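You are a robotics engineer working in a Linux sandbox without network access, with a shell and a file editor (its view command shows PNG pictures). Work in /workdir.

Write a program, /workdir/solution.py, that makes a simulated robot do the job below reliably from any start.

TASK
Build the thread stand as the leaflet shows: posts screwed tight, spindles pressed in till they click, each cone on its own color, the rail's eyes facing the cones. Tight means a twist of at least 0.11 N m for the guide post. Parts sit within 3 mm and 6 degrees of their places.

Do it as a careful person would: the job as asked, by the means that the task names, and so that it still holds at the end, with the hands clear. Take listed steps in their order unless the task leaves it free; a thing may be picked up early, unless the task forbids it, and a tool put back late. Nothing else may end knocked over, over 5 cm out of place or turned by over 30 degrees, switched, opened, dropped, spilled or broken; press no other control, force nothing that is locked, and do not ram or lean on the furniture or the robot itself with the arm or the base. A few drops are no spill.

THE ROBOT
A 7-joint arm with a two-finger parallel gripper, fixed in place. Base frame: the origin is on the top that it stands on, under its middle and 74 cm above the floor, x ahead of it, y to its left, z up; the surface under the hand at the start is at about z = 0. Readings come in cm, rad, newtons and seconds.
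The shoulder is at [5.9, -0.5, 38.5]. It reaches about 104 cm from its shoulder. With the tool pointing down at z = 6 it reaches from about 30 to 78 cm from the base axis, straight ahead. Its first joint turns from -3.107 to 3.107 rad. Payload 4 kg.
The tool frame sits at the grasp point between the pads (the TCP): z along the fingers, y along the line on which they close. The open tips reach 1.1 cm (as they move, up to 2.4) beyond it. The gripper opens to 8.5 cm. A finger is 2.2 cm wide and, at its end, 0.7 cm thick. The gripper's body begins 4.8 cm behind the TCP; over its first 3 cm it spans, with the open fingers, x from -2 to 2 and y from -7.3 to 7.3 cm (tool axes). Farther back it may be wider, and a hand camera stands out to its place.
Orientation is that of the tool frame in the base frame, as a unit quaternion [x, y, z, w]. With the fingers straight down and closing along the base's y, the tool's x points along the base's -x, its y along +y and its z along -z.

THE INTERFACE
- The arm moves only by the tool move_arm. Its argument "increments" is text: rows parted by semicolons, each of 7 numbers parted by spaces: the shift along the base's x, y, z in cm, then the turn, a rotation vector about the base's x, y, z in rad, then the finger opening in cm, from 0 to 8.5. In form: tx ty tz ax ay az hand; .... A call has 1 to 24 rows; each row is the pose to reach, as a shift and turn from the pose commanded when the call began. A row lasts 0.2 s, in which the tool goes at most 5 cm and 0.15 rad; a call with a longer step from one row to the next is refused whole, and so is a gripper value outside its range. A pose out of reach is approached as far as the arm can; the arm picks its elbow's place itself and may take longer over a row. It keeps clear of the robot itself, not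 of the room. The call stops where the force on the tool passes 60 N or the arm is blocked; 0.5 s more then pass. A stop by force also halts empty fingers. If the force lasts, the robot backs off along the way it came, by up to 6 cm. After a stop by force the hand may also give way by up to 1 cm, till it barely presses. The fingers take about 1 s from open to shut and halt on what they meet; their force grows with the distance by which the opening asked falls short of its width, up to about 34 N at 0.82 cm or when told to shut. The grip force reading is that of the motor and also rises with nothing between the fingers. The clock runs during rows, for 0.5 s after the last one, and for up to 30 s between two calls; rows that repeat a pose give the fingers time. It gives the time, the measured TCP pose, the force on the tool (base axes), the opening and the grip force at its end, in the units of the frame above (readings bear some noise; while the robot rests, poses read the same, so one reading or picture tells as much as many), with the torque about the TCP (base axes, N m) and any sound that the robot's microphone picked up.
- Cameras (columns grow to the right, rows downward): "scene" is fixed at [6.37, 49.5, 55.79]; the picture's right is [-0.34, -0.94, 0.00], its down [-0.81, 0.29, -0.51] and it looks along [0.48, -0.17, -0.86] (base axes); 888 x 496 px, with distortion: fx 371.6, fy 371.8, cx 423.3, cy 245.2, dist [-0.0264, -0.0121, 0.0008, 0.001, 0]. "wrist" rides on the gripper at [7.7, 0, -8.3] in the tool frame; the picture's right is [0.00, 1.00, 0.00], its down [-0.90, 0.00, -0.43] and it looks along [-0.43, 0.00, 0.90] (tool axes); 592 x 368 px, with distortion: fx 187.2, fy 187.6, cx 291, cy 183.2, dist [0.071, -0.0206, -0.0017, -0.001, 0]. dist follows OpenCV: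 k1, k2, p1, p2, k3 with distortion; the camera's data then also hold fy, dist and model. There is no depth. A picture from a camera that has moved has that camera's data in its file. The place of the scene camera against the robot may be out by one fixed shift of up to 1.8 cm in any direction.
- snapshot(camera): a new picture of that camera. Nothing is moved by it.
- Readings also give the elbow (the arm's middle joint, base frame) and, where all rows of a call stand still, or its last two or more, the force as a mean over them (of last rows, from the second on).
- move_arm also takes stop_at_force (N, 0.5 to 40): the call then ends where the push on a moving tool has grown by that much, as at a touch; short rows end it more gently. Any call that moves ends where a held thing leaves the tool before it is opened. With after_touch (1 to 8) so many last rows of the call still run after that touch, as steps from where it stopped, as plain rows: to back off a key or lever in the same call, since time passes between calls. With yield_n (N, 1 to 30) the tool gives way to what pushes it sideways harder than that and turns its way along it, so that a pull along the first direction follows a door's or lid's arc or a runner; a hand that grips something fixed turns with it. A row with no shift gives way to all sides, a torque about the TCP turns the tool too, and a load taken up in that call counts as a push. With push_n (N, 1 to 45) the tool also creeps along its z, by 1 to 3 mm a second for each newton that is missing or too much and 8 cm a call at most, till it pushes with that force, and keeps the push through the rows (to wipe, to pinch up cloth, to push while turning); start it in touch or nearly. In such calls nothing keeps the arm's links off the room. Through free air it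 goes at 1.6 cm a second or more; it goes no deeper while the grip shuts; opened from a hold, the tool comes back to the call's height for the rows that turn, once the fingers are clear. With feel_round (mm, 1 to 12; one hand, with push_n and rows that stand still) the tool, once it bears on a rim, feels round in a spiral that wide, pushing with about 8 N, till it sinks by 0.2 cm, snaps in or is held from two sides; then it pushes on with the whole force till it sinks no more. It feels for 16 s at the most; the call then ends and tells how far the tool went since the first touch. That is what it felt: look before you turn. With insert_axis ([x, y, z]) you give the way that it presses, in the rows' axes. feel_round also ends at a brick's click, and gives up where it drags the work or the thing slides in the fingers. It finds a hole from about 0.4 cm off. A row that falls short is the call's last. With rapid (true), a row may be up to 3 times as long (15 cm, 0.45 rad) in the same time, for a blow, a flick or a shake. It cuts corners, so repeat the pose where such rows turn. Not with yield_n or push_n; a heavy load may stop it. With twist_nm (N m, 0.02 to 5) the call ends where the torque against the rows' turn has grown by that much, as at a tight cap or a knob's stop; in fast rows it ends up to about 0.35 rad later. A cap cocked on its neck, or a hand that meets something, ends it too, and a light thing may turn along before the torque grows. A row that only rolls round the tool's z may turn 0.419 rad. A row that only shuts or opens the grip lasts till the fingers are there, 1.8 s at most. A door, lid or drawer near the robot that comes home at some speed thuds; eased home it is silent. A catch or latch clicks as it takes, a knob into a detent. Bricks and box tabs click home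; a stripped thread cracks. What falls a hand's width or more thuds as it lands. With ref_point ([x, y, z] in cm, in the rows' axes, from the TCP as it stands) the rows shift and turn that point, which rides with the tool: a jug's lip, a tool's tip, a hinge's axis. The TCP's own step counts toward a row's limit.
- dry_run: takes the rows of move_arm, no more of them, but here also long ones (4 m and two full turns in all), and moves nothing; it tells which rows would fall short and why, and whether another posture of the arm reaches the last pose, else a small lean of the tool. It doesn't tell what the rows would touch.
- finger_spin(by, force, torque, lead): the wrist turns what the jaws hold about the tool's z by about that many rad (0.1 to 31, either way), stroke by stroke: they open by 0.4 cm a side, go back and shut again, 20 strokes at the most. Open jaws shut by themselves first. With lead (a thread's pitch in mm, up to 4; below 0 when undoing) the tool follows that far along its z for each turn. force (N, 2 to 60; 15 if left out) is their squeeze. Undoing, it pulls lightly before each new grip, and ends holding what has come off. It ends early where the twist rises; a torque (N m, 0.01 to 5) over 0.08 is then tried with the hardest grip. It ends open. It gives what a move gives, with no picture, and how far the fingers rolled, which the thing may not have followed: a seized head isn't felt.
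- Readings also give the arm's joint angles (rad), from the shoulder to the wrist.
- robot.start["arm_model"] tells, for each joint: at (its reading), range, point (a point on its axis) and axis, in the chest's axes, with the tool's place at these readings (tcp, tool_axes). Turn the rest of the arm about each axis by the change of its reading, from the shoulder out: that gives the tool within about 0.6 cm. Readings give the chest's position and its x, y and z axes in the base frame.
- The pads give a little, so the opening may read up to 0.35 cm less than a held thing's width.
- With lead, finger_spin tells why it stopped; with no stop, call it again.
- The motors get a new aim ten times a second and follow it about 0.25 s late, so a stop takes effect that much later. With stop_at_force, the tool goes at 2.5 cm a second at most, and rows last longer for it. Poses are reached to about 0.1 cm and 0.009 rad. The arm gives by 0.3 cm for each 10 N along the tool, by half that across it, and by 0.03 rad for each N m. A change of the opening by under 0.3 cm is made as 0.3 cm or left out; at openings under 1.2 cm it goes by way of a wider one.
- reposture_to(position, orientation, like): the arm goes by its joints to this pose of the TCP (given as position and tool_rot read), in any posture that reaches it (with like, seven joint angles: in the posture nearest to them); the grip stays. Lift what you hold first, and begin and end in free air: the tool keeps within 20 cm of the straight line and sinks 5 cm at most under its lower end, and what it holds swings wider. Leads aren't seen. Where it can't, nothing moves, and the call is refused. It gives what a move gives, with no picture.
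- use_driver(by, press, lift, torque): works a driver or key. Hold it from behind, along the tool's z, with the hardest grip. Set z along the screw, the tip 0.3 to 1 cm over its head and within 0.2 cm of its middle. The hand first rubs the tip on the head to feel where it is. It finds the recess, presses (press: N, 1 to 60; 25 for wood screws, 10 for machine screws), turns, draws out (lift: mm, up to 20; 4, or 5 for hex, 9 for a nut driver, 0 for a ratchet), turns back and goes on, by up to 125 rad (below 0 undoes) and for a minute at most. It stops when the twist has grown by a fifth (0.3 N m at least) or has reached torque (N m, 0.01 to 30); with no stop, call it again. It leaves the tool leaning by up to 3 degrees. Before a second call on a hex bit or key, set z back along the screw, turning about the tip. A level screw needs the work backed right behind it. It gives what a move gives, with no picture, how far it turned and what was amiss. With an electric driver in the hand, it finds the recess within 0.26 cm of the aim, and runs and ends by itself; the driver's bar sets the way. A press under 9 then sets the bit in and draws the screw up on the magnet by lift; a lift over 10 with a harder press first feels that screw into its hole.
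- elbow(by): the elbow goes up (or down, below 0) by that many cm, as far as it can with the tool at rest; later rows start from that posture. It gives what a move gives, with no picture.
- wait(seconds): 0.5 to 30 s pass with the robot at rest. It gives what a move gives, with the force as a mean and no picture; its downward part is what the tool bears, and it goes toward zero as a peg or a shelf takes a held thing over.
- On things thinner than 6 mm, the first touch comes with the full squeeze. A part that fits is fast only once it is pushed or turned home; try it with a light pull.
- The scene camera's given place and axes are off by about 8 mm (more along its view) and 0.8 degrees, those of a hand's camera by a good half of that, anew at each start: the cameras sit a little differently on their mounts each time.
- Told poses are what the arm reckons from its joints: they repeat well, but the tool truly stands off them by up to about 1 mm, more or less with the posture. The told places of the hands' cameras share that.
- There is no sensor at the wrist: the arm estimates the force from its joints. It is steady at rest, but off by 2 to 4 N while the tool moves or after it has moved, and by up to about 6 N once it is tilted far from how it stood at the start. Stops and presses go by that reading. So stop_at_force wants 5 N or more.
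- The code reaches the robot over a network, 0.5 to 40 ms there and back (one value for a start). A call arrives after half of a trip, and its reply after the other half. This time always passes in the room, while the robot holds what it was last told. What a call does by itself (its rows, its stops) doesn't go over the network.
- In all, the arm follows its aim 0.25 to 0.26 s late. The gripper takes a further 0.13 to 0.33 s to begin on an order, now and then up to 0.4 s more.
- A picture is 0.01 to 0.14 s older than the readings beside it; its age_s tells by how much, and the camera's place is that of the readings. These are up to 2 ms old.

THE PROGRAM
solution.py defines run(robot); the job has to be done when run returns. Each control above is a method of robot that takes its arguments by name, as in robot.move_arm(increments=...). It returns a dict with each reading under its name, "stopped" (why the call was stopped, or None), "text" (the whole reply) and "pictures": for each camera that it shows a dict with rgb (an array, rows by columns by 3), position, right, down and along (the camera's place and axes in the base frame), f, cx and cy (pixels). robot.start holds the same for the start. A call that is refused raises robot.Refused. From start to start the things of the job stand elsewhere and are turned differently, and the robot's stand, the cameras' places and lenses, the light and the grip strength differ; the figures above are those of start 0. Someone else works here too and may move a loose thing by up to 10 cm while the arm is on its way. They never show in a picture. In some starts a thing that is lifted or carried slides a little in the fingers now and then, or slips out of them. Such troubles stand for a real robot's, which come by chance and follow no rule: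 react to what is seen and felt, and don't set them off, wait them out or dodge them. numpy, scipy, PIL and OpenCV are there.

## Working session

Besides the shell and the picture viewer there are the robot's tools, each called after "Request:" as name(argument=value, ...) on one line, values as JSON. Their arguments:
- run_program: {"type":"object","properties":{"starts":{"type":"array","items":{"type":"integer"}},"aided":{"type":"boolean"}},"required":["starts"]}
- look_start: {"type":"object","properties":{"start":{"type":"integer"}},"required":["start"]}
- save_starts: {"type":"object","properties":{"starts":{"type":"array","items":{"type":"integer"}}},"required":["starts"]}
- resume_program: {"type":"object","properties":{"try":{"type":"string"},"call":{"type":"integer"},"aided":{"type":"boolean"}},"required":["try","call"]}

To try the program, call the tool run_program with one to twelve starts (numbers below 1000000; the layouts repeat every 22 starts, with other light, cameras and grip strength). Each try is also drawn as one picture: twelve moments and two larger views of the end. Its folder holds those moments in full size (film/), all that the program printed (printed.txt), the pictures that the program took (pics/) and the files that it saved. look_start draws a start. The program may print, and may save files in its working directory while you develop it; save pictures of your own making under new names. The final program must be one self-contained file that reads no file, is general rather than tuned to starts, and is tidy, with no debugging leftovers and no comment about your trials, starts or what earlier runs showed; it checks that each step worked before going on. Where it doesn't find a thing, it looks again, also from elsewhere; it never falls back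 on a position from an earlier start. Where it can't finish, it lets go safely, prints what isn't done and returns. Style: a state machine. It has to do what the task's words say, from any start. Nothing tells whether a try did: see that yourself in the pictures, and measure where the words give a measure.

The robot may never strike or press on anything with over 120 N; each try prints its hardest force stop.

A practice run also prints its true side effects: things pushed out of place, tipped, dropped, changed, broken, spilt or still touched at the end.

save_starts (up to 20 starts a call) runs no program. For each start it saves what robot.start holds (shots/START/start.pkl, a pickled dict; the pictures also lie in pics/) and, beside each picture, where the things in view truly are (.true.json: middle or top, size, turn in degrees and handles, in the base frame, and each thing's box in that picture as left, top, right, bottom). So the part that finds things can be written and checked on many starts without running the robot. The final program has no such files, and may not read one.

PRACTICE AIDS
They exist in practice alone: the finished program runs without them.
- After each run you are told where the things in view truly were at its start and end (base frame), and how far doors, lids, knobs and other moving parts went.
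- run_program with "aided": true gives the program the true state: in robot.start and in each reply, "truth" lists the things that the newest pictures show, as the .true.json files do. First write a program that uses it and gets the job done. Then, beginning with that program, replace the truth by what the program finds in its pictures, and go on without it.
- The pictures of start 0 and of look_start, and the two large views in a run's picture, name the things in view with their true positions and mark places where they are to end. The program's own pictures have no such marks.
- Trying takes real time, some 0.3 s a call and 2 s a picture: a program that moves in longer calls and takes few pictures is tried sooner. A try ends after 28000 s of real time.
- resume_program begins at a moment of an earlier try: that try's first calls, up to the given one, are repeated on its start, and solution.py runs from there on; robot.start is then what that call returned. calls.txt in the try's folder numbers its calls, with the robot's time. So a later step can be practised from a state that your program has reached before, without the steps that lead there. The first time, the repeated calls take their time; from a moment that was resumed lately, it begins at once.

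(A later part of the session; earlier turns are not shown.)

View /workdir/v/ends.png

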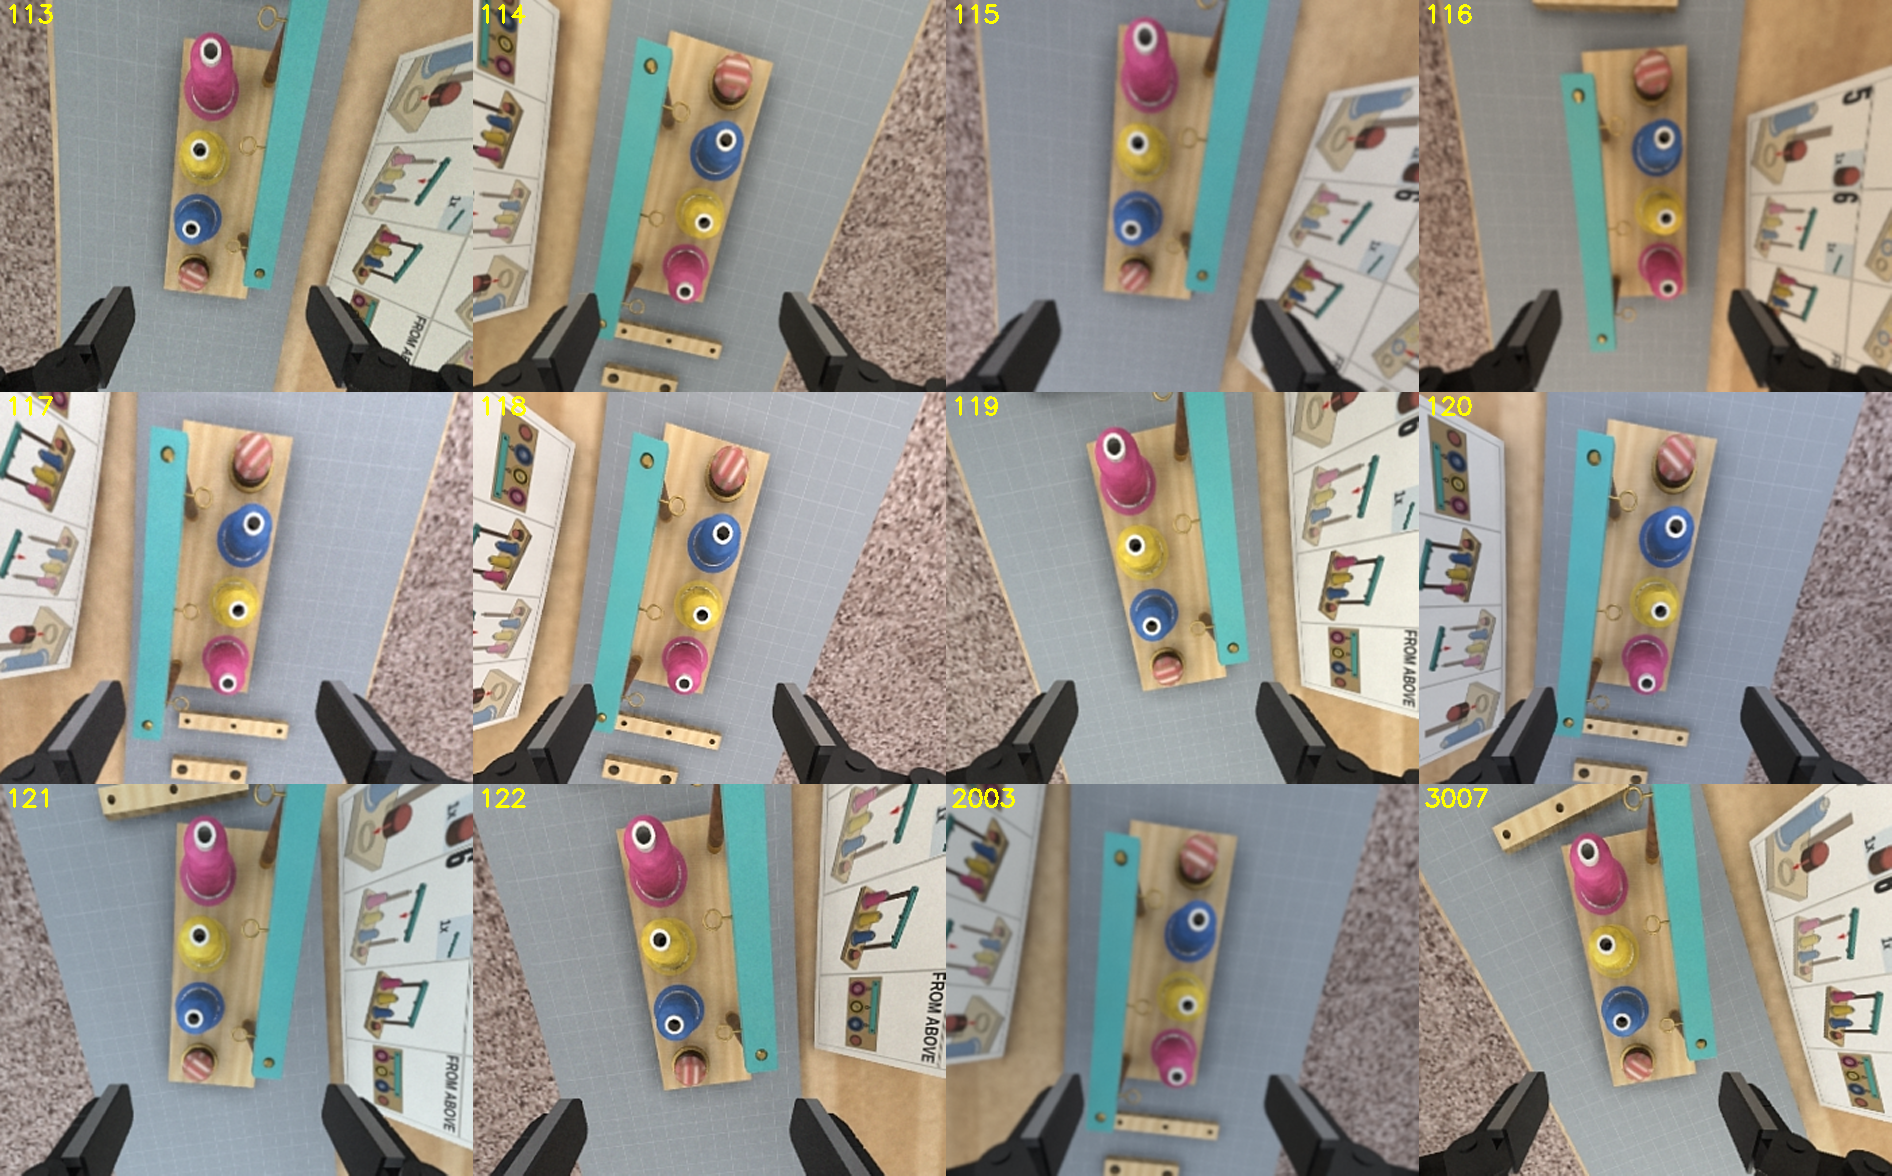

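```bash
cd /workdir && sed -n 1,243p src/20_shapes.py
```

```text
# ---------------------------------------------------------------- the things

MAT_TOP, HOLDER_TOP, BASE_TOP = 1.3, 2.7, 3.9
MAT_HALF = np.array([44.0, 19.0])  # its y points to the robot's side
LEAFLET_TOP, LEAFLET_LEAN = 27.0, 66 * DEG
# The base's frame: origin in the yellow ring, x toward the brass ring, y toward the studs.
BOARD_MIDDLE, BOARD_HALF = np.array([3.3, 2.5]), np.array([16.5, 6.5])
RINGS = {"pink": (-8.21, 0.0), "yellow": (0.0, 0.0), "blue": (8.21, 0.0)}
RING_RADII = (2.1, 3.5)
STUDS = ((-10.21, 7.02), (10.21, 7.02))
STUD_HEIGHT, THREAD = 1.2, 0.4  # the thread takes a post down the last of the way
BRASS_RING, BRASS_RADIUS, BRASS_HEIGHT = (16.15, 0.5), 2.75, 0.8


class Block:
    """A convex solid, given by its faces' normals and offsets in a frame."""

    def __init__(self, pose, normals, offsets):
        self.pose, self.normals, self.offsets = pose, np.array(normals, float), np.array(offsets, float)

    @classmethod
    def between(cls, pose, low, high):
        return cls(pose, np.vstack([np.eye(3), -np.eye(3)]), np.r_[high, -np.array(low)])

    def distance(self, points):
        return (self.pose.local(points) @ self.normals.T - self.offsets).max(-1)

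    def gap(self, points, radii, floors):
        """The least gap to some balls; one over its top counts floors times."""
        gaps = self.pose.local(points) @ self.normals.T - self.offsets - radii[:, None]
        return (gaps * np.where(self.normals[:, 2] > 0, floors, 1)).max(-1).min(-1)


class Bank:
    """Everything beyond the clear table on the robot's side of the mat: it rises as the leaflet leans."""

    def __init__(self, mat, stations, clear):
        self.mat, self.stations, self.clear = mat, stations, clear

    def distance(self, points):
        q = self.mat.local(points)
        front = MAT_HALF[1] + np.interp(q[..., 0], self.stations, self.clear)
        return np.maximum((front - q[..., 1]) * np.sin(LEAFLET_LEAN) + points[..., 2] * np.cos(LEAFLET_LEAN),
                          points[..., 2] - LEAFLET_TOP)


class Lathe:
    """A round part along its z.

    The profile lists (height, radius, material above), where "any" is any colour but the part's own and a "shaded"
    stretch is seldom seen; body is the span of heights in the part's own colours; marks are circles that show on it:
    (height, radius, way out as radial and axial, material within).
    """

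    def __init__(self, profile, body, marks=()):
        self.h, self.r = np.array([row[:2] for row in profile], float).T
        self.h += 1e-4 * np.arange(len(profile))
        self.materials = [row[2] for row in profile]
        self.length = self.h[-1]
        self.body, self.marks = body, marks
        self.colours = sorted(set(self.materials) - {"any", "shaded"})
        h, r, rows = np.r_[0, self.h, self.length], np.r_[0, self.r, 0], []
        for i, material in enumerate([self.materials[0], *self.materials]):
            rise, flare = h[i + 1] - h[i], r[i + 1] - r[i]
            width = np.hypot(rise, flare)
            turns = np.array([-50, 0, 50] if rise > 2 * abs(flare) else [-135, -45, 45, 135]) * DEG
            steps = min(int(np.ceil(width / 0.9)), 10)
            for t, turn in grid((np.arange(steps) + 0.5) / steps, turns):
                radius = r[i] + t * flare
                rows.append(((h[i] + t * rise, radius, turn, rise / width, -flare / width,
                              radius * width / steps * (turns[1] - turns[0])), material))
        self.patches, self.patch_materials = map(np.array, zip(*rows))

    def radius(self, h):
        return np.interp(h, self.h, self.r)

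    def distance(self, points):
        rho, h = np.hypot(points[..., 0], points[..., 1])[..., None], points[..., 2:]
        nearest = np.clip(h, self.h[:-1], self.h[1:])
        return np.hypot(np.maximum(rho - self.radius(nearest), 0), h - nearest).min(-1)

    def pieces(self):
        """Point sets whose hulls make up the part."""
        rims = [circle(0, 0, h, r, 14)[0] for h, r in zip(self.h, self.r)]
        return [np.vstack(pair) for pair in zip(rims, rims[1:])]

    def balls(self):
        """Rows of x, y, z, radius that fill the part."""
        if self.r.max() < 1:
            h = np.linspace(self.r[0], self.length - self.r[-1], 12)
            return np.c_[0 * h, 0 * h, h, self.radius(h)]
        rims = [circle(0, 0, h, self.radius(h) - 0.5, 10)[0] for h in np.linspace(0.5, self.length - 0.6, 4)]
        return np.c_[np.vstack(rims), np.full(40, 0.5)]

    def hides(self, points, directions):
        steps = np.geomspace(0.12, self.length, 22)[:, None, None]
        q = points + steps * directions
        within = (q[..., 2] > 0) & (q[..., 2] < self.length)
        return (within & (np.hypot(q[..., 0], q[..., 1]) < self.radius(q[..., 2]) - 0.015)).any(0)

    def edges(self, eye):
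        """Edge points seen from the eye: (points, tangents, ways out, material within)."""
        rows = []
        rho, phi = np.hypot(*eye[:2]), bearing(eye)
        for i, material in enumerate(self.materials[:-1]):
            rise, flare = self.h[i + 1] - self.h[i], self.r[i + 1] - self.r[i]
            cosine = (self.r[i] + flare / rise * (eye[2] - self.h[i])) / (rho + 1e-9)
            if rise > 0.5 and abs(cosine) < 1:
                for side in (-1, 1):
                    out = heading(phi + side * np.arccos(cosine))
                    for t in np.linspace(0.1, 0.9, int(3 + 1.5 * rise)):
                        rows.append((out * (self.r[i] + t * flare) + UP * (self.h[i] + t * rise),
                                     out * flare + UP * rise, out, material))
        for i, (h, r) in enumerate(zip(self.h, self.r)):
            lean = UP * np.sign(h - self.length / 2) * 0.7
            material = self.materials[min(i, len(self.h) - 2)]
            rows += [(p, t, np.cross(t, UP) + lean, material) for p, t in zip(*circle(0, 0, h, r, 28))]
        outline = len(rows)
        for h, r, radial, axial, material in self.marks:
            rows += [(p, t, radial * np.cross(t, UP) + axial * UP, material) for p, t in zip(*circle(0, 0, h, r, 20))
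                     if (h, material) != (self.h[-1].round(1), "vivid") or (eye - p) @ np.cross(t, UP) < 1]
        points, tangents, outs, materials = map(np.array, zip(*rows))
        to_eye = unit(eye - points)
        keep = ~self.hides(points, to_eye)
        keep[:outline] &= ~self.hides(points, -to_eye)[:outline]
        return points[keep], tangents[keep], outs[keep], materials[keep]


class Bar(Lathe):
    """The rail: z along it, x toward its eyes, y along its two holes. Its colour is judged on the rod within it."""

    half, holes, eyes = np.array([1.2, 0.65]), (1.4, 21.8), (3.39, 11.6, 19.81)

    def __init__(self):
        super().__init__([(0, 0.6, "teal"), (23.2, 0.6, "teal")], body=(0, 23.2))
        self.block = Block.between(Pose([0, 0, 0]), [*-self.half, 0], [*self.half, self.length])
        self.hole_centres = np.outer(self.holes, UP)

    def radius(self, h):
        return np.full_like(h, self.half[0], float)

    def distance(self, points):
        eyes = [np.linalg.norm(points - [2.3, 0, h], axis=-1) - 1.0 for h in self.eyes]
        return np.min([self.block.distance(points), *eyes], 0)

    def pieces(self):
        return [grid(self.half[0] * np.array([-1, 1]), self.half[1] * np.array([-1, 1]), [h, h + self.length / 4])
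                for h in np.arange(4) * self.length / 4]

    def balls(self):
        centres = np.vstack([grid([-0.55, 0.55], [0], np.linspace(0.65, self.length - 0.65, 16)),
                             grid([2.5], [0], self.eyes)])
        return np.c_[centres, np.full(len(centres), 0.65)]

    def edges(self, eye):
        axes, half = np.eye(3), np.r_[self.half, self.length / 2]
        middle, rows = UP * half[2], []
        for a, b, along in ((0, 1, 2), (0, 2, 1), (1, 2, 0)):
            for sa, sb in grid([-1, 1], [-1, 1]):
                corner = middle + sa * half[a] * axes[a] + sb * half[b] * axes[b]
                if (sa * (eye - corner)[a] > 0) != (sb * (eye - corner)[b] > 0):
                    rows += [(corner + t * half[along] * axes[along], axes[along], sa * axes[a] + sb * axes[b], "teal")
                             for t in np.linspace(-0.85, 0.85, 30 if along == 2 else 6)]
        face = np.sign(eye[1]) * half[1]
        for h in self.holes:
            for p, t in zip(*circle(0, 0, 0, 0.45, 12)):
                rows.append(([p[0], face, h + p[1]], [t[0], 0, t[1]], [-p[0], 0, -p[1]], "any"))
        for h, radius in grid(self.eyes, [0.48, 0.72]):
            if np.linalg.norm(eye - [2.6, 0, h]) < 16:
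                for p, t in zip(*circle(0, 0, 0, radius, 14)):
                    out = np.sign(radius - 0.6) * np.array([p[0], 0, p[1]])
                    rows.append(([2.6 + p[0], 0, h + p[1]], [t[0], 0, t[1]], out, "warm"))
        return tuple(map(np.array, zip(*rows)))


class Board:
    """The base's markings, as edges to measure it by."""

    def edges(self, eye):
        rows = []
        for colour, (x, y) in RINGS.items():
            for radius, side in zip(RING_RADII, (-1, 1)):
                rows += [(p, t, side * np.cross(t, UP), colour) for p, t in zip(*circle(x, y, 0, radius, 36))]
        for a in (0, 1):
            for side in (-1, 1):
                out, along = side * np.eye(3)[a], np.eye(3)[1 - a]
                edge = np.r_[BOARD_MIDDLE, 0] + out * BOARD_HALF[a]
                if (eye - edge) @ out < -0.5:
                    rows += [(edge + t * BOARD_HALF[1 - a] * along, along, out, "wood")
                             for t in np.linspace(-0.9, 0.9, int(2 * BOARD_HALF[1 - a]))]
        return tuple(map(np.array, zip(*rows)))


def cone_shape(colour):
    return Lathe([(0, 2.68, "any"), (0.3, 2.68, "shaded"), (0.3, 2.38, "shaded"), (0.76, 2.58, colour),
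                  (7.96, 2.05, colour), (8.39, 1.8, colour), (8.69, 0.95, "any"), (9.4, 0.95, "any")], body=(0.76, 8.0),
                 marks=[(9.4, 0.64, -1, 0, "light"), (9.4, 0.95, -1, 0, "vivid"), (8.71, 0.95, -1, 1, "vivid"),
                        (0, 1.05, -1, 0, "light"), (0.76, 2.58, 0.3, -1, "vivid")])


POST = Lathe([(0, 0.9, "any"), (1.6, 0.9, "brown"), (14.5, 0.9, "brown"), (14.5, 0.4, "any"), (15.85, 0.4, "any"),
              (16, 0.25, "any")], body=(1.6, 14.5), marks=[(1.6, 0.9, 0.3, -1, "brown")])
SPINDLE = Lathe([(0, 0.28, "black"), (0.15, 0.4, "black"), (1.3, 0.4, "black"), (1.3, 0.8, "black"),
                 (3.2, 0.8, "black"), (3.4, 0.5, "black"), (8.05, 0.5, "black"), (8.3, 0.3, "black")], body=(0, 8.3))
CUSHION = Lathe([(0, 2.19, "brown"), (2.0, 2.19, "shaded"), (2.0, 1.9, "red"), (2.7, 2.12, "red"), (3.15, 2.05, "red"),
                 (3.6, 1.7, "red"), (3.95, 1.15, "red"), (4.1, 0.3, "red")], body=(0, 4.1),
                marks=[(2.03, 1.91, 1, -0.5, "light")])
RAIL, BOARD = Bar(), Board()
PALM = Block.between(Pose([0, 0, 0]), [-2, -7.3, -12], [2, 7.3, -4.8])  # in the tool's frame


def fingertip(opening):
    """How far the fingertips reach beyond the TCP."""
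    return 2.4 - 0.093 * max(opening / 2 - 0.5, 0) ** 2


def hand_pieces(opening):
    """Point sets, in the tool's frame, whose hulls cover the hand in the wrist camera's picture."""
    y, z = opening / 2, fingertip(opening)
    pieces = [grid([-2, 2.1], [-2, 2], [-7, -4.9])]
    for side in ([1, 1, 1], [1, -1, 1]):
        pad = grid([-1.1, 1.1], [y, y + 0.75], [z - 3.8, z])
        back = np.vstack([grid([-0.8, 0.8], [y + 0.7], [z - 0.5]), grid([-0.8, 0.8], [y + 0.5, y + 1.5], [z - 3.8])])
        joint = np.vstack([grid([-2, 2], [y, y + 1.3], [z - 3.9]), grid([-2, 2], [y - 0.2, y + 3.2], [z - 5.2])])
        pieces += [side * pad, side * back, side * np.vstack([joint, grid([-2, 2], [1.0, 6.5], [-8.0])])]
    return pieces


def hand_balls(opening):
    """Rows of x, y, z, radius that fill the hand and the wrist, in the tool's frame."""
    y, z = opening / 2, fingertip(opening)
    half = [(x, y + 0.38, z - back, 0.42) for x in (-0.7, 0, 0.7) for back in (0.4, 1.2, 2.2)]
    half += [(x, y + 0.68, z - back, 0.42) for x in (-0.6, 0.6) for back in (0.95, 1.9)]
    half += [(x, y + 0.8, z - 3.2, 0.8) for x in (-0.5, 0.5)]
    half += [(x, y + out, z - 5.0, 1.1) for x in (-1, 1) for out in (0.8, 2.2)]
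    half += [(x, (y + 2.2 + 5.6) / 2 + 0.3, (z - 5.0 - 7.5) / 2, 1.3) for x in (-0.8, 0.8)]
    half += [(x, 5.4 + 0.15 * y, -7.8, 1.4) for x in (-0.7, 0.7)]
    body = [(0, 0, -10.5, 4.3), (0, 0, -14, 4.5), (0, 0, -18, 5), (0, 0, -22, 5), (0, 0, -26.5, 5.2), (0, 0, -31, 6),
            (5, 0, -10.5, 2.3), (8.2, -1.2, -9.8, 2.1), (8.2, 1.2, -9.8, 2.1),
            (5.5, -2.5, -18, 3), (5.5, 2.5, -18, 3)]
    return np.vstack([half, np.array(half) * [1, -1, 1, 1], body])
```

```bash
cd /workdir && cat src/60_plan.py
```

```text
# ---------------------------------------------------------------- choosing grips and places

MOST_TILT = 52 * DEG  # of the tool from straight down
QUARTERS = np.arange(4) * np.pi / 2


class Seat:
    """A part's place on the base. Heights are those of the part's lower end over the base's top."""

    def __init__(self, name, parts, place, entry, sunk, home):
        self.name, self.parts, self.place, self.shape = name, parts, place, parts[0].shape
        self.entry, self.sunk, self.home = entry, sunk, home  # at the first touch; surely in; as far as it is pushed
        self.part, self.tries = None, 0

    def holds(self, part, base):
        """Whether a part is in this seat, fastened or not."""
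        pose = base.inverse() @ part.pose
        if self.shape is RAIL:
            holes = np.array(sorted(pose(RAIL.hole_centres), key=lambda hole: hole[0]))
            return pose.R[1, 0] < 0 and np.abs(holes - np.c_[STUDS, [self.home + RAIL.half[1]] * 2]).max() < 0.5
        play = 0.5 if self.shape in (POST, SPINDLE, CUSHION) else 0.25
        centred = np.linalg.norm(pose.p[:2] - self.place) < play
        return centred and pose.p[2] < self.sunk and angle_between(pose.axis, UP) < 5 * DEG


def seats_of(scene):
    """The seats in the leaflet's order."""
    return [*(Seat("a guide post screwed onto its stud", scene.posts, stud, STUD_HEIGHT, 0.75, THREAD)
              for stud in STUDS),
            *(Seat(f"a spindle pressed into the {colour} ring", scene.spindles, place, 0.0, -0.7, -1.2)
              for colour, place in reversed(RINGS.items())),
            *(Seat(f"the {colour} cone on its spindle", [scene.cones[colour]], place, 7.0, 0.6, 0.0)
              for colour, place in RINGS.items()),
            Seat("the pincushion in the brass ring", [scene.cushion], BRASS_RING, BRASS_HEIGHT, 0.3, 0.0),
            Seat("the rail on the posts' pins", [scene.rail], (0.0, STUDS[0][1]), POST.length, 14.85, 14.5)]


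def rail_at(underside, eyes):
    """The level rail with the middle of its underside at a point and its eyes headed that way."""
    x = heading(eyes)
    pose = Pose([0, 0, 0], np.column_stack([x, UP, np.cross(x, UP)]))
    return pose.shifted(underside - pose([0, -RAIL.half[1], RAIL.length / 2]))


def turned_over(rail):
    """The rail's pose as it reads from its other end; it looks the same either way."""
    return rail @ Pose(RAIL.length * UP, DOWN)


class Plan:
    """Where to grip a part and where to take it."""

    def __init__(self, pick, grip, width, askew=0.0, opening=None):
        self.pick, self.grip = pick, grip  # the tool's pose, and the part's in the tool's frame
        self.width, self.askew = width, askew  # of the fingers on the part, and how much more if it stays askew
        self.opening = opening  # on their way to it
        self.goal = None  # the part's pose at the end; none if it stays where it is
        self.seated = False  # whether that is in its seat


class Planner:
    def __init__(self, arm):
        self.arm, self.scene = arm, arm.scene
        self.failed = []  # tool poses of picks that came to nothing

    @staticmethod
    def grips(part, fetch):
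        """Yields (cost, tool pose in the part's frame, width) for each way to hold a part; more just to fetch it."""
        shape = part.shape
        if shape is RAIL:
            flat = abs(part.pose.R[2, 1]) > 0.6
            for offset, turn in grid([3.7, 5.5] + fetch * [-4, 6.2, -6.2, 10.4, -10.4], QUARTERS):
                if (abs(np.sin(turn)) > 0.5) == flat:
                    for way in (-1, 1):
                        pose = Pose(UP * shape.length / 2, rot(turn * UP) @ DOWN @ rot([0, way * np.pi / 2, 0]))
                        yield abs(offset) / 3, pose @ Pose([-offset, 0, 0]), 2 * RAIL.half[0 if flat else 1]
            return
        balls = shape.balls()
        pitches = (0, 10, 20, 28, 36, 44) if part.upright else (42, 50, 66, 90, 114, 135)
        for pitch in {sign * p * DEG for p in pitches for sign in (-1, 1)}:
            end_on = 30 * DEG < pitch < 56 * DEG  # to the wrist camera
            on_foot = min(1.6 + 2.2 * np.cos(pitch), 3.25)  # the pads are to reach the pincushion's wooden foot
            heights = {POST: [12.8, 10, 7.5] + fetch * [5, 2.5], SPINDLE: [5.95, 5.0] + fetch * [2.3, 7.4],
                       CUSHION: [on_foot, on_foot - 0.75]}.get(shape, [6.3, 4.7] + fetch * [3.0])
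            for rank, height in enumerate(heights):
                width = 2 * (shape.r.max() if shape is CUSHION else shape.radius(height - 1.5 * (shape.r.max() > 2)))
                if (PALM.distance(tool_at(height * UP, 0, pitch).local(balls[:, :3])) - balls[:, 3]).min() > 0.4:
                    for turn in np.arange(0, 360, 15) * DEG:
                        yield 0.5 * rank + 3.8 * abs(pitch) + 3 * end_on, tool_at(height * UP, turn, pitch), width

    def workable(self, tool, rise):
        """Whether the arm can work at a tool pose, and rise from it so far."""
        return tilt_of(tool) < MOST_TILT and self.arm.reaches(tool) and self.arm.reaches(tool.shifted(rise * UP))

    def strain(self, pick):
        """How awkward a pick is for the arm, and how like those that have failed."""
        arm, roll = self.arm, self.arm.roll(pick)
        failures = sum(np.linalg.norm(old.p - pick.p) < 2 and np.linalg.norm(rotvec(old.R @ pick.R.T)) < 0.4
                       for old in self.failed)
        return ((roll / 2.2) ** 4 + 0.1 * abs(roll - arm.roll(arm.tool)) + 3 * abs(pick.R[2, 1])
                + 2 * (not arm.reaches(pick.shifted(-5 * pick.axis))) + 4 * failures)

    def picks(self, part, fetch=False):
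        """Yields the plans to pick a part up that are in reach and clear, the easiest first, with their costs.

        A lying part that is only to be fetched to a better place may be gripped askew: the pads set it square.
        """
        arm, choices = self.arm, []
        slants = [(0, 0)]
        if fetch and not part.upright:
            slants = grid(range(-18, 19, 3), [0]) if part.shape is RAIL else grid([0], [-36, -18, 0, 18, 36])
        for cost, hold, width in self.grips(part, fetch):
            for lean, skew in np.array(slants) * DEG:
                pick = part.pose @ level([0, 0, 0], lean) @ hold
                pick.R = rot(skew * UP) @ pick.R
                needed = width / np.cos(skew) + 2.2 * np.tan(abs(skew))
                if needed < 7.4 and self.workable(pick, 2):
                    total = cost + self.strain(pick) + 19 * abs(lean) + 8 * abs(skew)
                    choices.append((total, len(choices), hold, pick, width, needed))
        for cost, _, hold, pick, width, needed in sorted(choices):
            lift = self.lift_off_ground(part, pick, width)
            if lift is None:
                continue
            pick = pick @ Pose(lift)
            way_in = [pick.shifted(-back * pick.axis) for back in (0, 1.5, 3, 5, 7)]
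            closed = arm.clearance([pick], width, but=[part], floors=10)[0]
            for room in (1.8, 0.9) if closed > 0.3 else ():
                opening = min(needed + room, WIDE_OPEN)
                gap = min(closed, arm.clearance(way_in, opening, but=[part], floors=10).min())
                if gap > 0.3:
                    plan = Plan(pick, (hold @ Pose(lift)).inverse(), width, needed - width, opening)
                    yield cost + 2 * max(1.3 - gap, 0) + 3 * (room < 1), plan
                    break

    def lift_off_ground(self, part, pick, width):
        """The shift, in the tool's frame, that keeps the fingertips off the ground and still on a lying part."""
        if part.upright:
            return np.zeros(3)
        axis = part.pose.axis @ pick.R
        away = -unit((UP - axis[2] * axis) * [1, 0, 1])
        tips = grid([-1.1, 1.1], [-width / 2 - 0.7, width / 2 + 0.7], [fingertip(width)])
        short = (self.scene.ground(pick(tips)) + 0.17 - pick(tips)[:, 2]).max()
        lift = max(short, 0) / max((pick.R @ away)[2], 0.2)
        return lift * away if (-tips @ away).max() - lift > (-0.25 if part.shape is RAIL else 0.25) else None

    def best_place(self, part, plan, goals, entry):
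        """The (cost, goal) at which a part can best be lowered by entry with this grip; None if at none."""
        arm, choices = self.arm, []
        for cost, goal in goals:
            tool = goal @ plan.grip.inverse()
            if self.workable(tool, entry + 2):
                roll = arm.roll(tool)
                total = cost + (roll / 2.2) ** 4 + 0.15 * abs(roll - arm.roll(plan.pick))
                choices.append((total, len(choices), goal, tool))
        best = None
        for cost, _, goal, tool in sorted(choices)[:30]:
            if best and cost >= best[0]:
                break
            ways = [tool.shifted(h * UP) for h in np.arange(0, entry + 3, 1.5)]
            ways += [tool.shifted(-back * tool.axis) for back in (2, 4, 6)]
            gap = arm.clearance(ways, plan.width + 1.2, but=[part], floors=10).min()
            if gap > 0.3 and (best is None or cost + 2 * max(2 - gap, 0) < best[0]):
                best = cost + 2 * max(2 - gap, 0), goal
        return best

    def seat_goals(self, seat):
        point = self.scene.base([*seat.place, seat.home])
        if seat.shape is RAIL:
            goal = rail_at(point, self.scene.base.yaw - np.pi / 2)
            return [(0, goal), (0, turned_over(goal))]
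        return [(0, level(point, yaw)) for yaw in np.arange(0, 360, 15) * DEG]

    def free_goals(self, part, lying):
        """Poses on the roomiest spot of the mat at which a part can be gripped afresh."""
        scene, arm = self.scene, self.arm
        spots = scene.mat(grid(np.arange(-38, 39, 2), np.arange(-12, 13, 2), [0]))
        room = scene.room(spots + 0.5 * UP, MAT_TOP, part)
        far = np.linalg.norm((spots - arm.shoulder)[:, :2], axis=-1)
        merit = np.minimum(room, 11) - (far - 60).clip(0) * 0.4 - 0.03 * np.linalg.norm(spots - part.middle, axis=-1)
        goals = []
        for rank in range(3):
            spot = spots[np.argmax(merit)]
            merit[np.linalg.norm(spots - spot, axis=-1) < 5] = -np.inf
            for yaw in np.arange(0, 360, 15) * DEG:
                goal = scene.laid(part.shape, part.pose, spot, yaw) if lying else level(spot, yaw)
                balls = part.shape.balls()
                if scene.clearance(goal(balls[:, :3]) + 0.3 * UP, balls[:, 3], [part], 10) > 1.5:
                    goals.append((rank, goal))
        return goals

    def pair(self, part, goals, entry=0.0, fetch=False):
        """The best plan that takes a part to one of the goals; None if there is none."""
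        best, least, tried = None, np.inf, 0
        for cost, plan in self.picks(part, fetch):
            if not any(tilt_of(goal @ plan.grip.inverse()) < MOST_TILT for _, goal in goals):
                continue
            place, tried = self.best_place(part, plan, goals, entry), tried + 1
            if place and cost + place[0] < least:
                best, least, plan.goal = plan, cost + place[0], place[1]
            if tried > (12 if best else 80):
                break
        return best

    def in_place(self, part):
        """A plan to grip a part from straight above where it stands; None if there is none."""
        plans = [(cost, plan) for cost, plan in self.picks(part) if tilt_of(plan.pick) < 5 * DEG]
        return min(plans, key=lambda choice: choice[0])[1] if plans else None

    def to_seat(self, part, seat):
        """A plan that brings a part to a seat, or grips it again where it sits there unfastened; or None."""
        if seat.shape in (POST, SPINDLE) and seat.holds(part, self.scene.base):
            plan = self.in_place(part)
        else:
            plan = self.pair(part, self.seat_goals(seat), seat.entry - seat.home)
        if plan:
            plan.seated = True
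        return plan

    def onward(self, part, seat=None):
        """A plan for the part in the fingers: to the seat if it can go there as it is held, or else to a free spot."""
        plan = Plan(self.arm.tool, self.arm.grip, self.arm.width)
        place = seat and self.best_place(part, plan, self.seat_goals(seat), seat.entry - seat.home)
        plan.seated = bool(place)
        for lying in ([True] if part.shape is RAIL else [False, True]):
            place = place or self.best_place(part, plan, self.free_goals(part, lying), 0)
        if not place:
            raise Setback(f"there is no place for the {part.name}")
        plan.goal = place[1]
        return plan

    def to_free_spot(self, part, seat):
        """A plan that stands a part up, or else lays it where it can be picked up for its seat."""
        if part.shape not in (POST, SPINDLE, RAIL):
            plan = self.pair(part, self.free_goals(part, False), fetch=part.upright)
            if plan or part.upright:
                return plan
        goals, now = [], part.pose
        for cost, part.pose in self.free_goals(part, True)[::2]:
            onward = self.seat_goals(seat)[:2]
            for ease, plan in self.picks(part):
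                if any(tilt_of(goal @ plan.grip.inverse()) < MOST_TILT for _, goal in onward):
                    goals.append((cost + ease, part.pose))
                    break
        part.pose = now
        return self.pair(part, goals, fetch=True) if goals else None

    def shoves(self, part, ends, floor):
        """Yields (cost, end, shift) for pushes at an end of a lying part that slide it lengthwise to more room."""
        scene, balls = self.scene, part.shape.balls()
        for end in ends:
            for veer, length in grid(np.arange(-6, 7, 3) * DEG, [4, 7, 11, 15, 20]):
                shift = length * heading(bearing(part.middle - end) + veer)
                way = part.pose(balls[:, :3]) + np.linspace(0, 1, 14)[:, None, None] * shift
                gaps = scene.room(way, floor, part) - balls[:, 3]
                jam = max(min(gaps[0].min(), 0) - gaps.min() - 0.2, 0)
                outside = (np.abs(scene.mat.local(way[-1])[:, :2]) - MAT_HALF + 3).clip(0).max()
                far = max(np.linalg.norm((way[-1].mean(0) - self.arm.shoulder)[:2]) - 65, 0)
                roomy = np.sort(gaps[-1].clip(max=3))
                cost = 0.1 * length + 15 * abs(veer) + outside + 0.5 * far - roomy.mean() - 2 * roomy[-5:].mean()
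                if jam == 0 or length == 4:
                    yield cost + 6 * jam, end, shift

    def stroke(self, part):
        """Three tool poses by which the shut fingers meet a hemmed-in part and push it into the open; or None."""
        scene, hand = self.scene, hand_balls(0)
        ends = part.pose(np.outer([0, part.shape.length], UP))
        floor, least, best = scene.ground(ends).min(), np.inf, None
        for cost, end, shift in sorted(self.shoves(part, ends, floor), key=lambda shove: shove[0]):
            ahead, height = unit(shift), max(end[2] - 0.7, scene.ground(end) + 0.25)
            for aside, turn, pitch in grid([0, -0.4, 0.4, -0.8, 0.8], QUARTERS, np.arange(-30, 31, 10) * DEG):
                total = cost + abs(aside) + abs(np.cos(turn)) + 3 * abs(pitch)
                if total >= least:
                    continue
                tip = at_height(end, height + 1.1 * abs(np.sin(pitch))) + aside * np.cross(UP, ahead) - ahead
                touch = tool_at(tip, bearing(ahead) + turn, pitch) @ Pose(-fingertip(0) * UP)
                first, last = touch.shifted(-1.3 * ahead), touch.shifted(shift)
                if not (self.workable(first, 4) and self.workable(last, 4)):
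                    continue
                down = first(hand[:, :3]) + np.outer([0, 2, 4], UP)[:, None]
                across = np.linspace(touch(hand[:, :3]), last(hand[:, :3]), 14)
                gap = (np.r_[scene.room(np.r_[down, across], floor, part), part.distance(down)] - hand[:, 3]).min()
                meets = (part.distance(across[0] + 1.3 * ahead) - hand[:, 3]).min() < -0.2
                total += self.strain(first) + 4 * max(0.6 - gap, 0)
                if meets and gap > 0.2 and total < least:
                    least, best = total, (first, touch, last)
        return best
```

```bash
cd /workdir && cat dev/patch.py dev/lib.py; for r in 019 020 021 022 023; do python3 dev/ends.py $r 2>/dev/null | tr '|' '\n' | grep -E "cone|pinc" | awk '{for(i=1;i<=NF;i++) if($i=="cone"||$i=="pinc") printf "%s %.2f\n",$i,sqrt($(i+1)^2+$(i+2)^2)}'; done | sort -k1,1 -k2,2n | uniq -c | tail -60
```

```text
# ================= DEV ONLY =================
import pickle as _pk, time as _tm
np.set_printoptions(suppress=True, precision=2, linewidth=200)
_LIMIT = 1300
_NM = {'post': 'guide post', 'spindle': 'cone spindle', 'cone': 'quilting cone', 'pincushion': 'round pincushion', 'rail': 'thread guide rail'}
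class _Out(BaseException): pass
class _Rec:
    def __init__(s, r):
        s.r = r; s.Refused = r.Refused; s.start = r.start; s.log = [('start', {}, s.slim(r.start))]; s.truth = []; s.n = 0; s.job = None; s.t = 0; s.real = {}; s.text = []
    def slim(s, d):
        d = dict(d)
        if d.get('pictures'): d['pictures'] = {k: {**v, 'rgb': None} for k, v in d['pictures'].items()}
        return d
    def __getattr__(s, name):
        def call(**kw):
            s.n += 1; t0 = _tm.time()
            if s.t > _LIMIT: raise _Out
            try: r = getattr(s.r, name)(**kw)
            except s.Refused as e:
                s.log.append((name, kw, str(e))); _say('   REFUSED', name, str(e)[:200]); raise
            s.real[name] = s.real.get(name, 0) + _tm.time() - t0
            s.log.append((name, kw, s.slim(r))); s.t = r.get('time_s') or s.t
            if name == 'snapshot': s.truth = r.get('truth') or []
            elif name == 'dry_run':
                if 'fall short' in r['text']: _say(f'   #{s.n} dry', r['text'][:160])
            elif r['stopped'] or r.get('heard') or len(kw) > 1 or abs(r['contact_force'][2]) > 7 or name != 'move_arm':
                o = {k[:6]: v for k, v in kw.items() if k not in ('increments', 'insert_axis')}
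                _say(f'   #{s.n}', name[:6], o, r['position'], 'F', r['contact_force'], 'w', r['grip_width'], (r['stopped'] or '')[:60], r.get('heard') or '', r.get('fingers rolled') or '')
            return r
        return call
_LINES = []; _print = print
def _say(*a): _LINES.append(' '.join(map(str, a)))
def print(*a):
    import sys, traceback
    e = sys.exc_info()[1]
    if e is not None and not isinstance(e, (Setback, _REC[0].Refused)): _say(traceback.format_exc()); _print('BUG', traceback.format_exc()[-400:])
    _say('!!', *a); _print(f'[{_REC[0].t:.0f}]', *a)
_REC = [None]
def _err(p):
    if p.pose is None: return 'none'
    c = p.middle + (p.pose.R[:, 0] * 1.05 if p.shape is RAIL else 0)
    T = [t for t in _REC[0].truth if t['name'] == _NM[p.name.split()[-1]]]
    tilt = np.arccos(np.clip(p.pose.axis[2], -1, 1)) / DEG
    if not T: return f'at {c} tilt {tilt:.1f}'
    t = min(T, key=lambda t: np.linalg.norm(c - t['centre']))
    return f"at {c} err {c - t['centre']} tilt {tilt:.1f}/{t.get('tilt')}" + (f" yaw {bearing(p.pose.axis) / DEG:.1f}/{t.get('yaw')}" if tilt > 45 else '')
def _wrap(cls, name, after):
    f = getattr(cls, name)
    def g(*a, **k):
        r = f(*a, **k); after(r, *a, **k); return r
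    g.__name__ = name; setattr(cls, name, g)
def _patch():
    depth = [0]
    for n in [n for n in vars(Job) if not n.startswith('_') and n not in ('run', 'height', 'find_parts', 'withdraw', 'measure_in_hand', 'look_round', 'seen_seated', 'locate')]:
        def mk(f, n):
            def g(s, *a):
                _say(f'== {n} #{_REC[0].n} t={_REC[0].t:.0f} {s.part.name if s.part else ""} q={np.round(s.arm.joints, 1)[2:]}'); return f(s, *a)
            g.__name__ = n; return g
        setattr(Job, n, mk(getattr(Job, n), n))
    f0 = Scene.search
    def srch(s, p, *a, **k):
        depth[0] += 1; r = f0(s, p, *a, **k); depth[0] -= 1; _say('   search', p.name, r, _err(p)); return r
    Scene.search = srch
    _wrap(Scene, 'measure', lambda r, s, p, v, rough=False: depth[0] or _say(f'   measure #{_REC[0].n} {p.name} q={r:.2f}', _err(p)))
    _wrap(Scene, 'measure_held', lambda r, s, p, t, v: _say(f'   held #{_REC[0].n} q={r:.2f} slid', t.local(p.middle) - _REC[0].job.arm.grip(UP * p.shape.length / 2), rotvec((t.inverse() @ p.pose).R @ _REC[0].job.arm.grip.R.T) / DEG, _err(p)))
    def tb(r, s, v):
        T = [t for t in _REC[0].truth if 'base' in t['name']]
        _say('   base', r, s.base.p, f'{s.base.yaw / DEG:.2f}', T and s.base([*BOARD_MIDDLE, -.7]) - T[0]['centre'])
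    _wrap(Scene, 'track_base', tb)
    _wrap(Scene, 'is_missing', lambda r, s, p, v: r and _say('   missing', p.name, _err(p)))
    _wrap(Job, 'calibrate_closely', lambda r, s: tb(list(map(float, np.round(s.scene.mount, 4))), s.scene, 0))
    _wrap(Planner, 'stroke', lambda r, s, p: _say('   stroke', r and f'{r[0].p} by {r[2].p - r[1].p} veer {wrap(bearing(r[2].p - r[1].p) - bearing(r[1].p - r[0].p)) / DEG:.0f} turn {wrap(r[0].yaw - bearing(r[1].p - r[0].p)) / DEG:.0f} tilt {tilt_of(r[0]) / DEG:.0f} roll {s.arm.roll(r[0]) / DEG:.0f}'))
    _wrap(Job, 'make_plan', lambda r, s: s.plan and _say(f'   plan roll {s.arm.roll(s.plan.pick) / DEG:.0f} tilt {tilt_of(s.plan.pick) / DEG:.0f} hold {s.plan.grip.inverse().p}', s.plan.goal and f'-> seated {s.plan.seated} {s.plan.goal.p} roll {s.arm.roll(s.plan.goal @ s.plan.grip.inverse()) / DEG:.0f} tilt {tilt_of(s.plan.goal @ s.plan.grip.inverse()) / DEG:.0f}'))
    _wrap(Job, 'sink', lambda r, s: _say(f'   sunk -> {r.__name__} h={s.height():.2f} off', s.scene.base.local(s.part.pose.p)[:2] - s.seat.place))
    _wrap(Job, 'seen_seated', lambda r, s: _say(f'   seated {r} off', (s.scene.base.local(s.part.middle)[:2] - s.seat.place).round(2)))
    _wrap(Job, 'accept', lambda r, s: _print(f'{s.part.name.split()[0][:5]}@{_REC[0].t:.0f}', end=' '))
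def run(robot):
    if _REC[0] is None: _patch()
    rec = _REC[0] = _Rec(robot); job = rec.job = Job(rec); t0 = _tm.time(); del _LINES[:]
    try: job.run()
    except _Out: _print('OUT OF TIME')
    finally:
        if type(robot).__name__ != 'World':
            _pk.dump(rec.log, open('log.pkl', 'wb')); open('trace.txt', 'w').write('\n'.join(_LINES))
        _print(f'real {_tm.time() - t0:.0f}s cpu {_tm.process_time():.0f}s calls {rec.n} robot {rec.t:.0f}', {k: int(v) for k, v in rec.real.items()})
import sys,time,glob,pickle,json; sys.path.insert(0,'/workdir/dev')
for _f in sorted(glob.glob('/workdir/src/*.py')): exec(compile(open(_f).read(),_f,'exec'))
np.set_printoptions(suppress=True,precision=3,linewidth=200)
PAL=dict(mat=(120,130,150),wood=(230,190,130),carpet=(170,140,150),white=(255,255,255),pink=(255,0,200),yellow=(255,255,0),blue=(0,0,255),teal=(0,220,200),black=(0,0,0),brown=(110,50,0),red=(255,0,0))
def seg(v):
    im=sum(v.shares[k].astype(np.float32)[...,None]*PAL[k] for k in PAL)+np.maximum(1-sum(v.shares[k].astype(np.float32) for k in PAL),0)[...,None]*[0,255,0]
    im[v.hand>0]=im[v.hand>0]*.5+[0,60,0]; return im
def mont(f,ims,cols=3,sc=1):
    ims=[cv2.resize(np.clip(i,0,255).astype(np.uint8),None,fx=sc,fy=sc,interpolation=cv2.INTER_AREA if sc<1 else cv2.INTER_CUBIC) for i in ims]
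    h=max(i.shape[0] for i in ims); w=max(i.shape[1] for i in ims); ims=[np.pad(i,((0,h-i.shape[0]),(0,w-i.shape[1]),(0,0))) for i in ims]
    while len(ims)%cols: ims.append(ims[0]*0)
    cv2.imwrite(f,np.vstack([np.hstack(ims[i:i+cols]) for i in range(0,len(ims),cols)])[:,:,::-1])
def mkview(vv,mount=np.zeros(6)):
    l=vv['last']; return View(vv['pic'],mount,Pose(l['position'],Rotation.from_quat(l['tool_rot']).as_matrix()),l['grip_width'])
def truth_of(d):
    T={}
    for vv in d['views']+[d['start']]:
        for t in vv['truth']: T[t['name'],tuple(t['centre'])]=t
    return list(T.values())
def rgb(v): return v.light**(1/2.2)*255
def overlay(v,shape,pose,sc=4,pad=14,cover=None,floor=-9):
    pts=shape.edges(pose.local(v.pose.p))[0]; px,ok=v.project(pose(pts))
    if ok.sum()<3: return np.zeros((8,8,3))
    lo=np.maximum(px[ok].min(0)-pad,0).astype(int); hi=(px[ok].max(0)+pad).astype(int)
    im=cv2.resize(rgb(v)[lo[1]:hi[1],lo[0]:hi[0]],None,fx=sc,fy=sc,interpolation=cv2.INTER_CUBIC).clip(0,255).astype(np.uint8)
    for q in px[ok]: cv2.circle(im,tuple(((q-lo+.5)*sc).astype(int)),1,(0,255,0),-1)
    for q in v.find_edges(shape,pose,v.hand if cover is None else cover,2,floor)[1]: cv2.circle(im,tuple(((q-lo+.5)*sc).astype(int)),1,(255,0,0),-1)
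    return im
def load_scene(s):
    from d0 import DS
    cal=pickle.load(open('/workdir/dev/cal.pkl','rb')); d=DS[s]
    S=Scene(); S.mount=cal[s][0]; S.base=level(cal[s][1],cal[s][2]); vs=[mkview(v,S.mount) for v in d['views']]
    S.learn_colour(vs[:3]); [S.classify(v) for v in vs]
    S.mat,a=search_mat(vs[:4],S.base(np.r_[BOARD_MIDDLE,0])); S.bank=search_bank(vs,S.mat)
    return S,vs,truth_of(d)
def load_log(run):
    L=pickle.load(open(f'/workdir/runs/{run}/log.pkl','rb')); return L
def pose_of(r): return Pose(r['position'],Rotation.from_quat(r['tool_rot']).as_matrix())
def log_view(L,n,mount,cam='wrist'):
    p=dict(L[n][2]['pictures'][cam]); p['rgb']=cv2.imdecode(p['rgb'],1)
    k=n
    while not (isinstance(L[k][2],dict) and 'position' in L[k][2]): k-=1
    return View(p,mount,pose_of(L[k][2]),L[k][2]['grip_width']) if cam=='wrist' else View(p,np.zeros(6))
class Run:
    """pictures of a try, by call number"""
    def __init__(s,run):
        s.d=f'/workdir/runs/{run}'; s.calls={int(l.split()[0]):(float(l.split()[1]),l.split()[3]) for l in open(s.d+'/calls.txt') if l.split()[0].isdigit()}
        files=sorted(glob.glob(s.d+'/pics/*.png'),key=lambda f:int(f.split('/')[-1].split('_')[0]))[2:]
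        s.files=dict(zip([n for n,c in s.calls.items() if c[1]=='snapshot'],files))
        s.start=int(run.split('start')[1]); s.L=None
        import os
        if os.path.exists(s.d+'/log.pkl'): s.L=pickle.load(open(s.d+'/log.pkl','rb')); st=s.L[0][2]
        else: st=pickle.load(open(f'/workdir/shots/{s.start}/start.pkl','rb'))
        w=st['pictures']['wrist']; u,_,vt=np.linalg.svd(np.column_stack([w['right'],w['down'],w['along']]))
        s.cam=pose_of(st).inverse()@Pose(w['position'],u@vt); s.S=None
    def pic(s,n):
        p=json.load(open(s.files[n][:-4]+'.json')); p['rgb']=cv2.imread(s.files[n])[:,:,::-1]; return p
    def reply(s,n):
        while not (isinstance(s.L[n][2],dict) and 'position' in s.L[n][2]): n-=1
        return s.L[n][2]
    def view(s,n,opening=8.5):
        p=s.pic(n); u,_,vt=np.linalg.svd(np.column_stack([p['right'],p['down'],p['along']]))
        tool=Pose(p['position'],u@vt)@s.cam.inverse()
        if s.L: tool,opening=pose_of(s.reply(n)),s.reply(n)['grip_width']
        v=View(p,s.S.mount if s.S else np.zeros(6),tool,opening)
        if s.S and s.S.mat_colour is not None: s.S.classify(v)
        return v
    def near(s,t0,t1=None): return [n for n in s.files if t0<=s.calls[n][0]<=(t1 or t0+1)]
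    def scene(s):
        import os
        S=s.S=Scene(); ns=[n for n in s.files if 'wrist' in s.files[n]][:10]; vs=[s.view(n) for n in ns]; f=s.d+'/scene.pkl'
        if os.path.exists(f):
            d=pickle.load(open(f,'rb')); S.mount,S.mat_colour=d['mount'],d['mc']; S.base,S.mat=Pose(*d['base']),Pose(*d['mat']); S.bank=Bank(S.mat,*d['bank'])
            for p,q in zip(S.parts,d['parts']): p.pose=Pose(*q)
        else:
            S.base=search_base(vs[:1],vs[0].pose([0,0,40]),35)[0]; S.learn_colour(vs[:6]); [S.classify(v) for v in vs]
            S.mount,S.base,m=calibrate(vs,S.base); S.mat=search_mat(vs[:6],S.base([*BOARD_MIDDLE,0]))[0]; S.bank=search_bank(vs[:6],S.mat)
            for p in S.parts: S.search(p,vs[:6])
            pickle.dump(dict(mount=S.mount,mc=S.mat_colour,base=(S.base.p,S.base.R),mat=(S.mat.p,S.mat.R),bank=(S.bank.stations,S.bank.clear),parts=[(p.pose.p,p.pose.R) for p in S.parts]),open(f,'wb'))
        S.add_holder(S.posts); S.add_holder(S.spindles); S.surveyed=True
        return S
    def build(s,k):
        """puts the first k parts in their seats"""
        S=s.S
        for seat,p in list(zip(seats_of(S),[*S.posts,*S.spindles,*S.cones.values(),S.cushion,S.rail]))[:k]:
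            z={POST:0,SPINDLE:-1.25}.get(p.shape,seat.home); pt=S.base([*seat.place,z])
            p.pose=rail_at(pt,S.base.yaw-np.pi/2) if p.shape is RAIL else Pose(pt); p.home=p.done=True
    def sheet(s,ns,f='/workdir/v/a.png',cols=3,sc=.72):
        ims=[]
        for n in ns:
            im=s.pic(n)['rgb'].copy(); cv2.putText(im,f'#{n} t={s.calls[n][0]:.0f}',(5,22),0,.7,(255,255,0),2); ims.append(im)
        mont(f,ims,cols,sc)
      1 cone 16.36
      1 cone 18.05
      1 cone 18.99
      1 cone 20.13
      1 cone 20.27
      1 cone 20.99
      1 cone 23.30
      1 cone 23.36
      1 cone 24.56
      1 cone 25.17
      1 cone 27.85
      1 cone 29.30
      1 cone 29.35
      1 cone 31.27
      1 cone 33.02
      1 cone 35.15
      1 cone 35.71
      1 cone 35.97
      1 cone 38.38
      1 cone 44.59
      1 cone 47.96
      1 cone 57.76
      1 cone 63.88
      1 cone 64.47
      1 cone 68.58
      1 cone 77.07
      1 cone 79.12
      1 cone 79.40
      1 cone 82.00
      1 cone 92.20
      2 pinc 0.02
      3 pinc 0.03
      4 pinc 0.04
      3 pinc 0.05
      5 pinc 0.06
      5 pinc 0.07
      2 pinc 0.08
      5 pinc 0.09
      1 pinc 0.10
      2 pinc 0.11
      2 pinc 0.12
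      3 pinc 0.13
      5 pinc 0.15
      2 pinc 0.16
      1 pinc 0.17
      1 pinc 0.23
      1 pinc 16.87
      1 pinc 20.65
      1 pinc 27.20
      1 pinc 30.29
      1 pinc 30.96
      1 pinc 38.52
      1 pinc 44.26
      1 pinc 45.02
      1 pinc 45.06
      1 pinc 46.75
      1 pinc 47.81
      1 pinc 58.98
      1 pinc 71.70
      1 pinc 74.13
```

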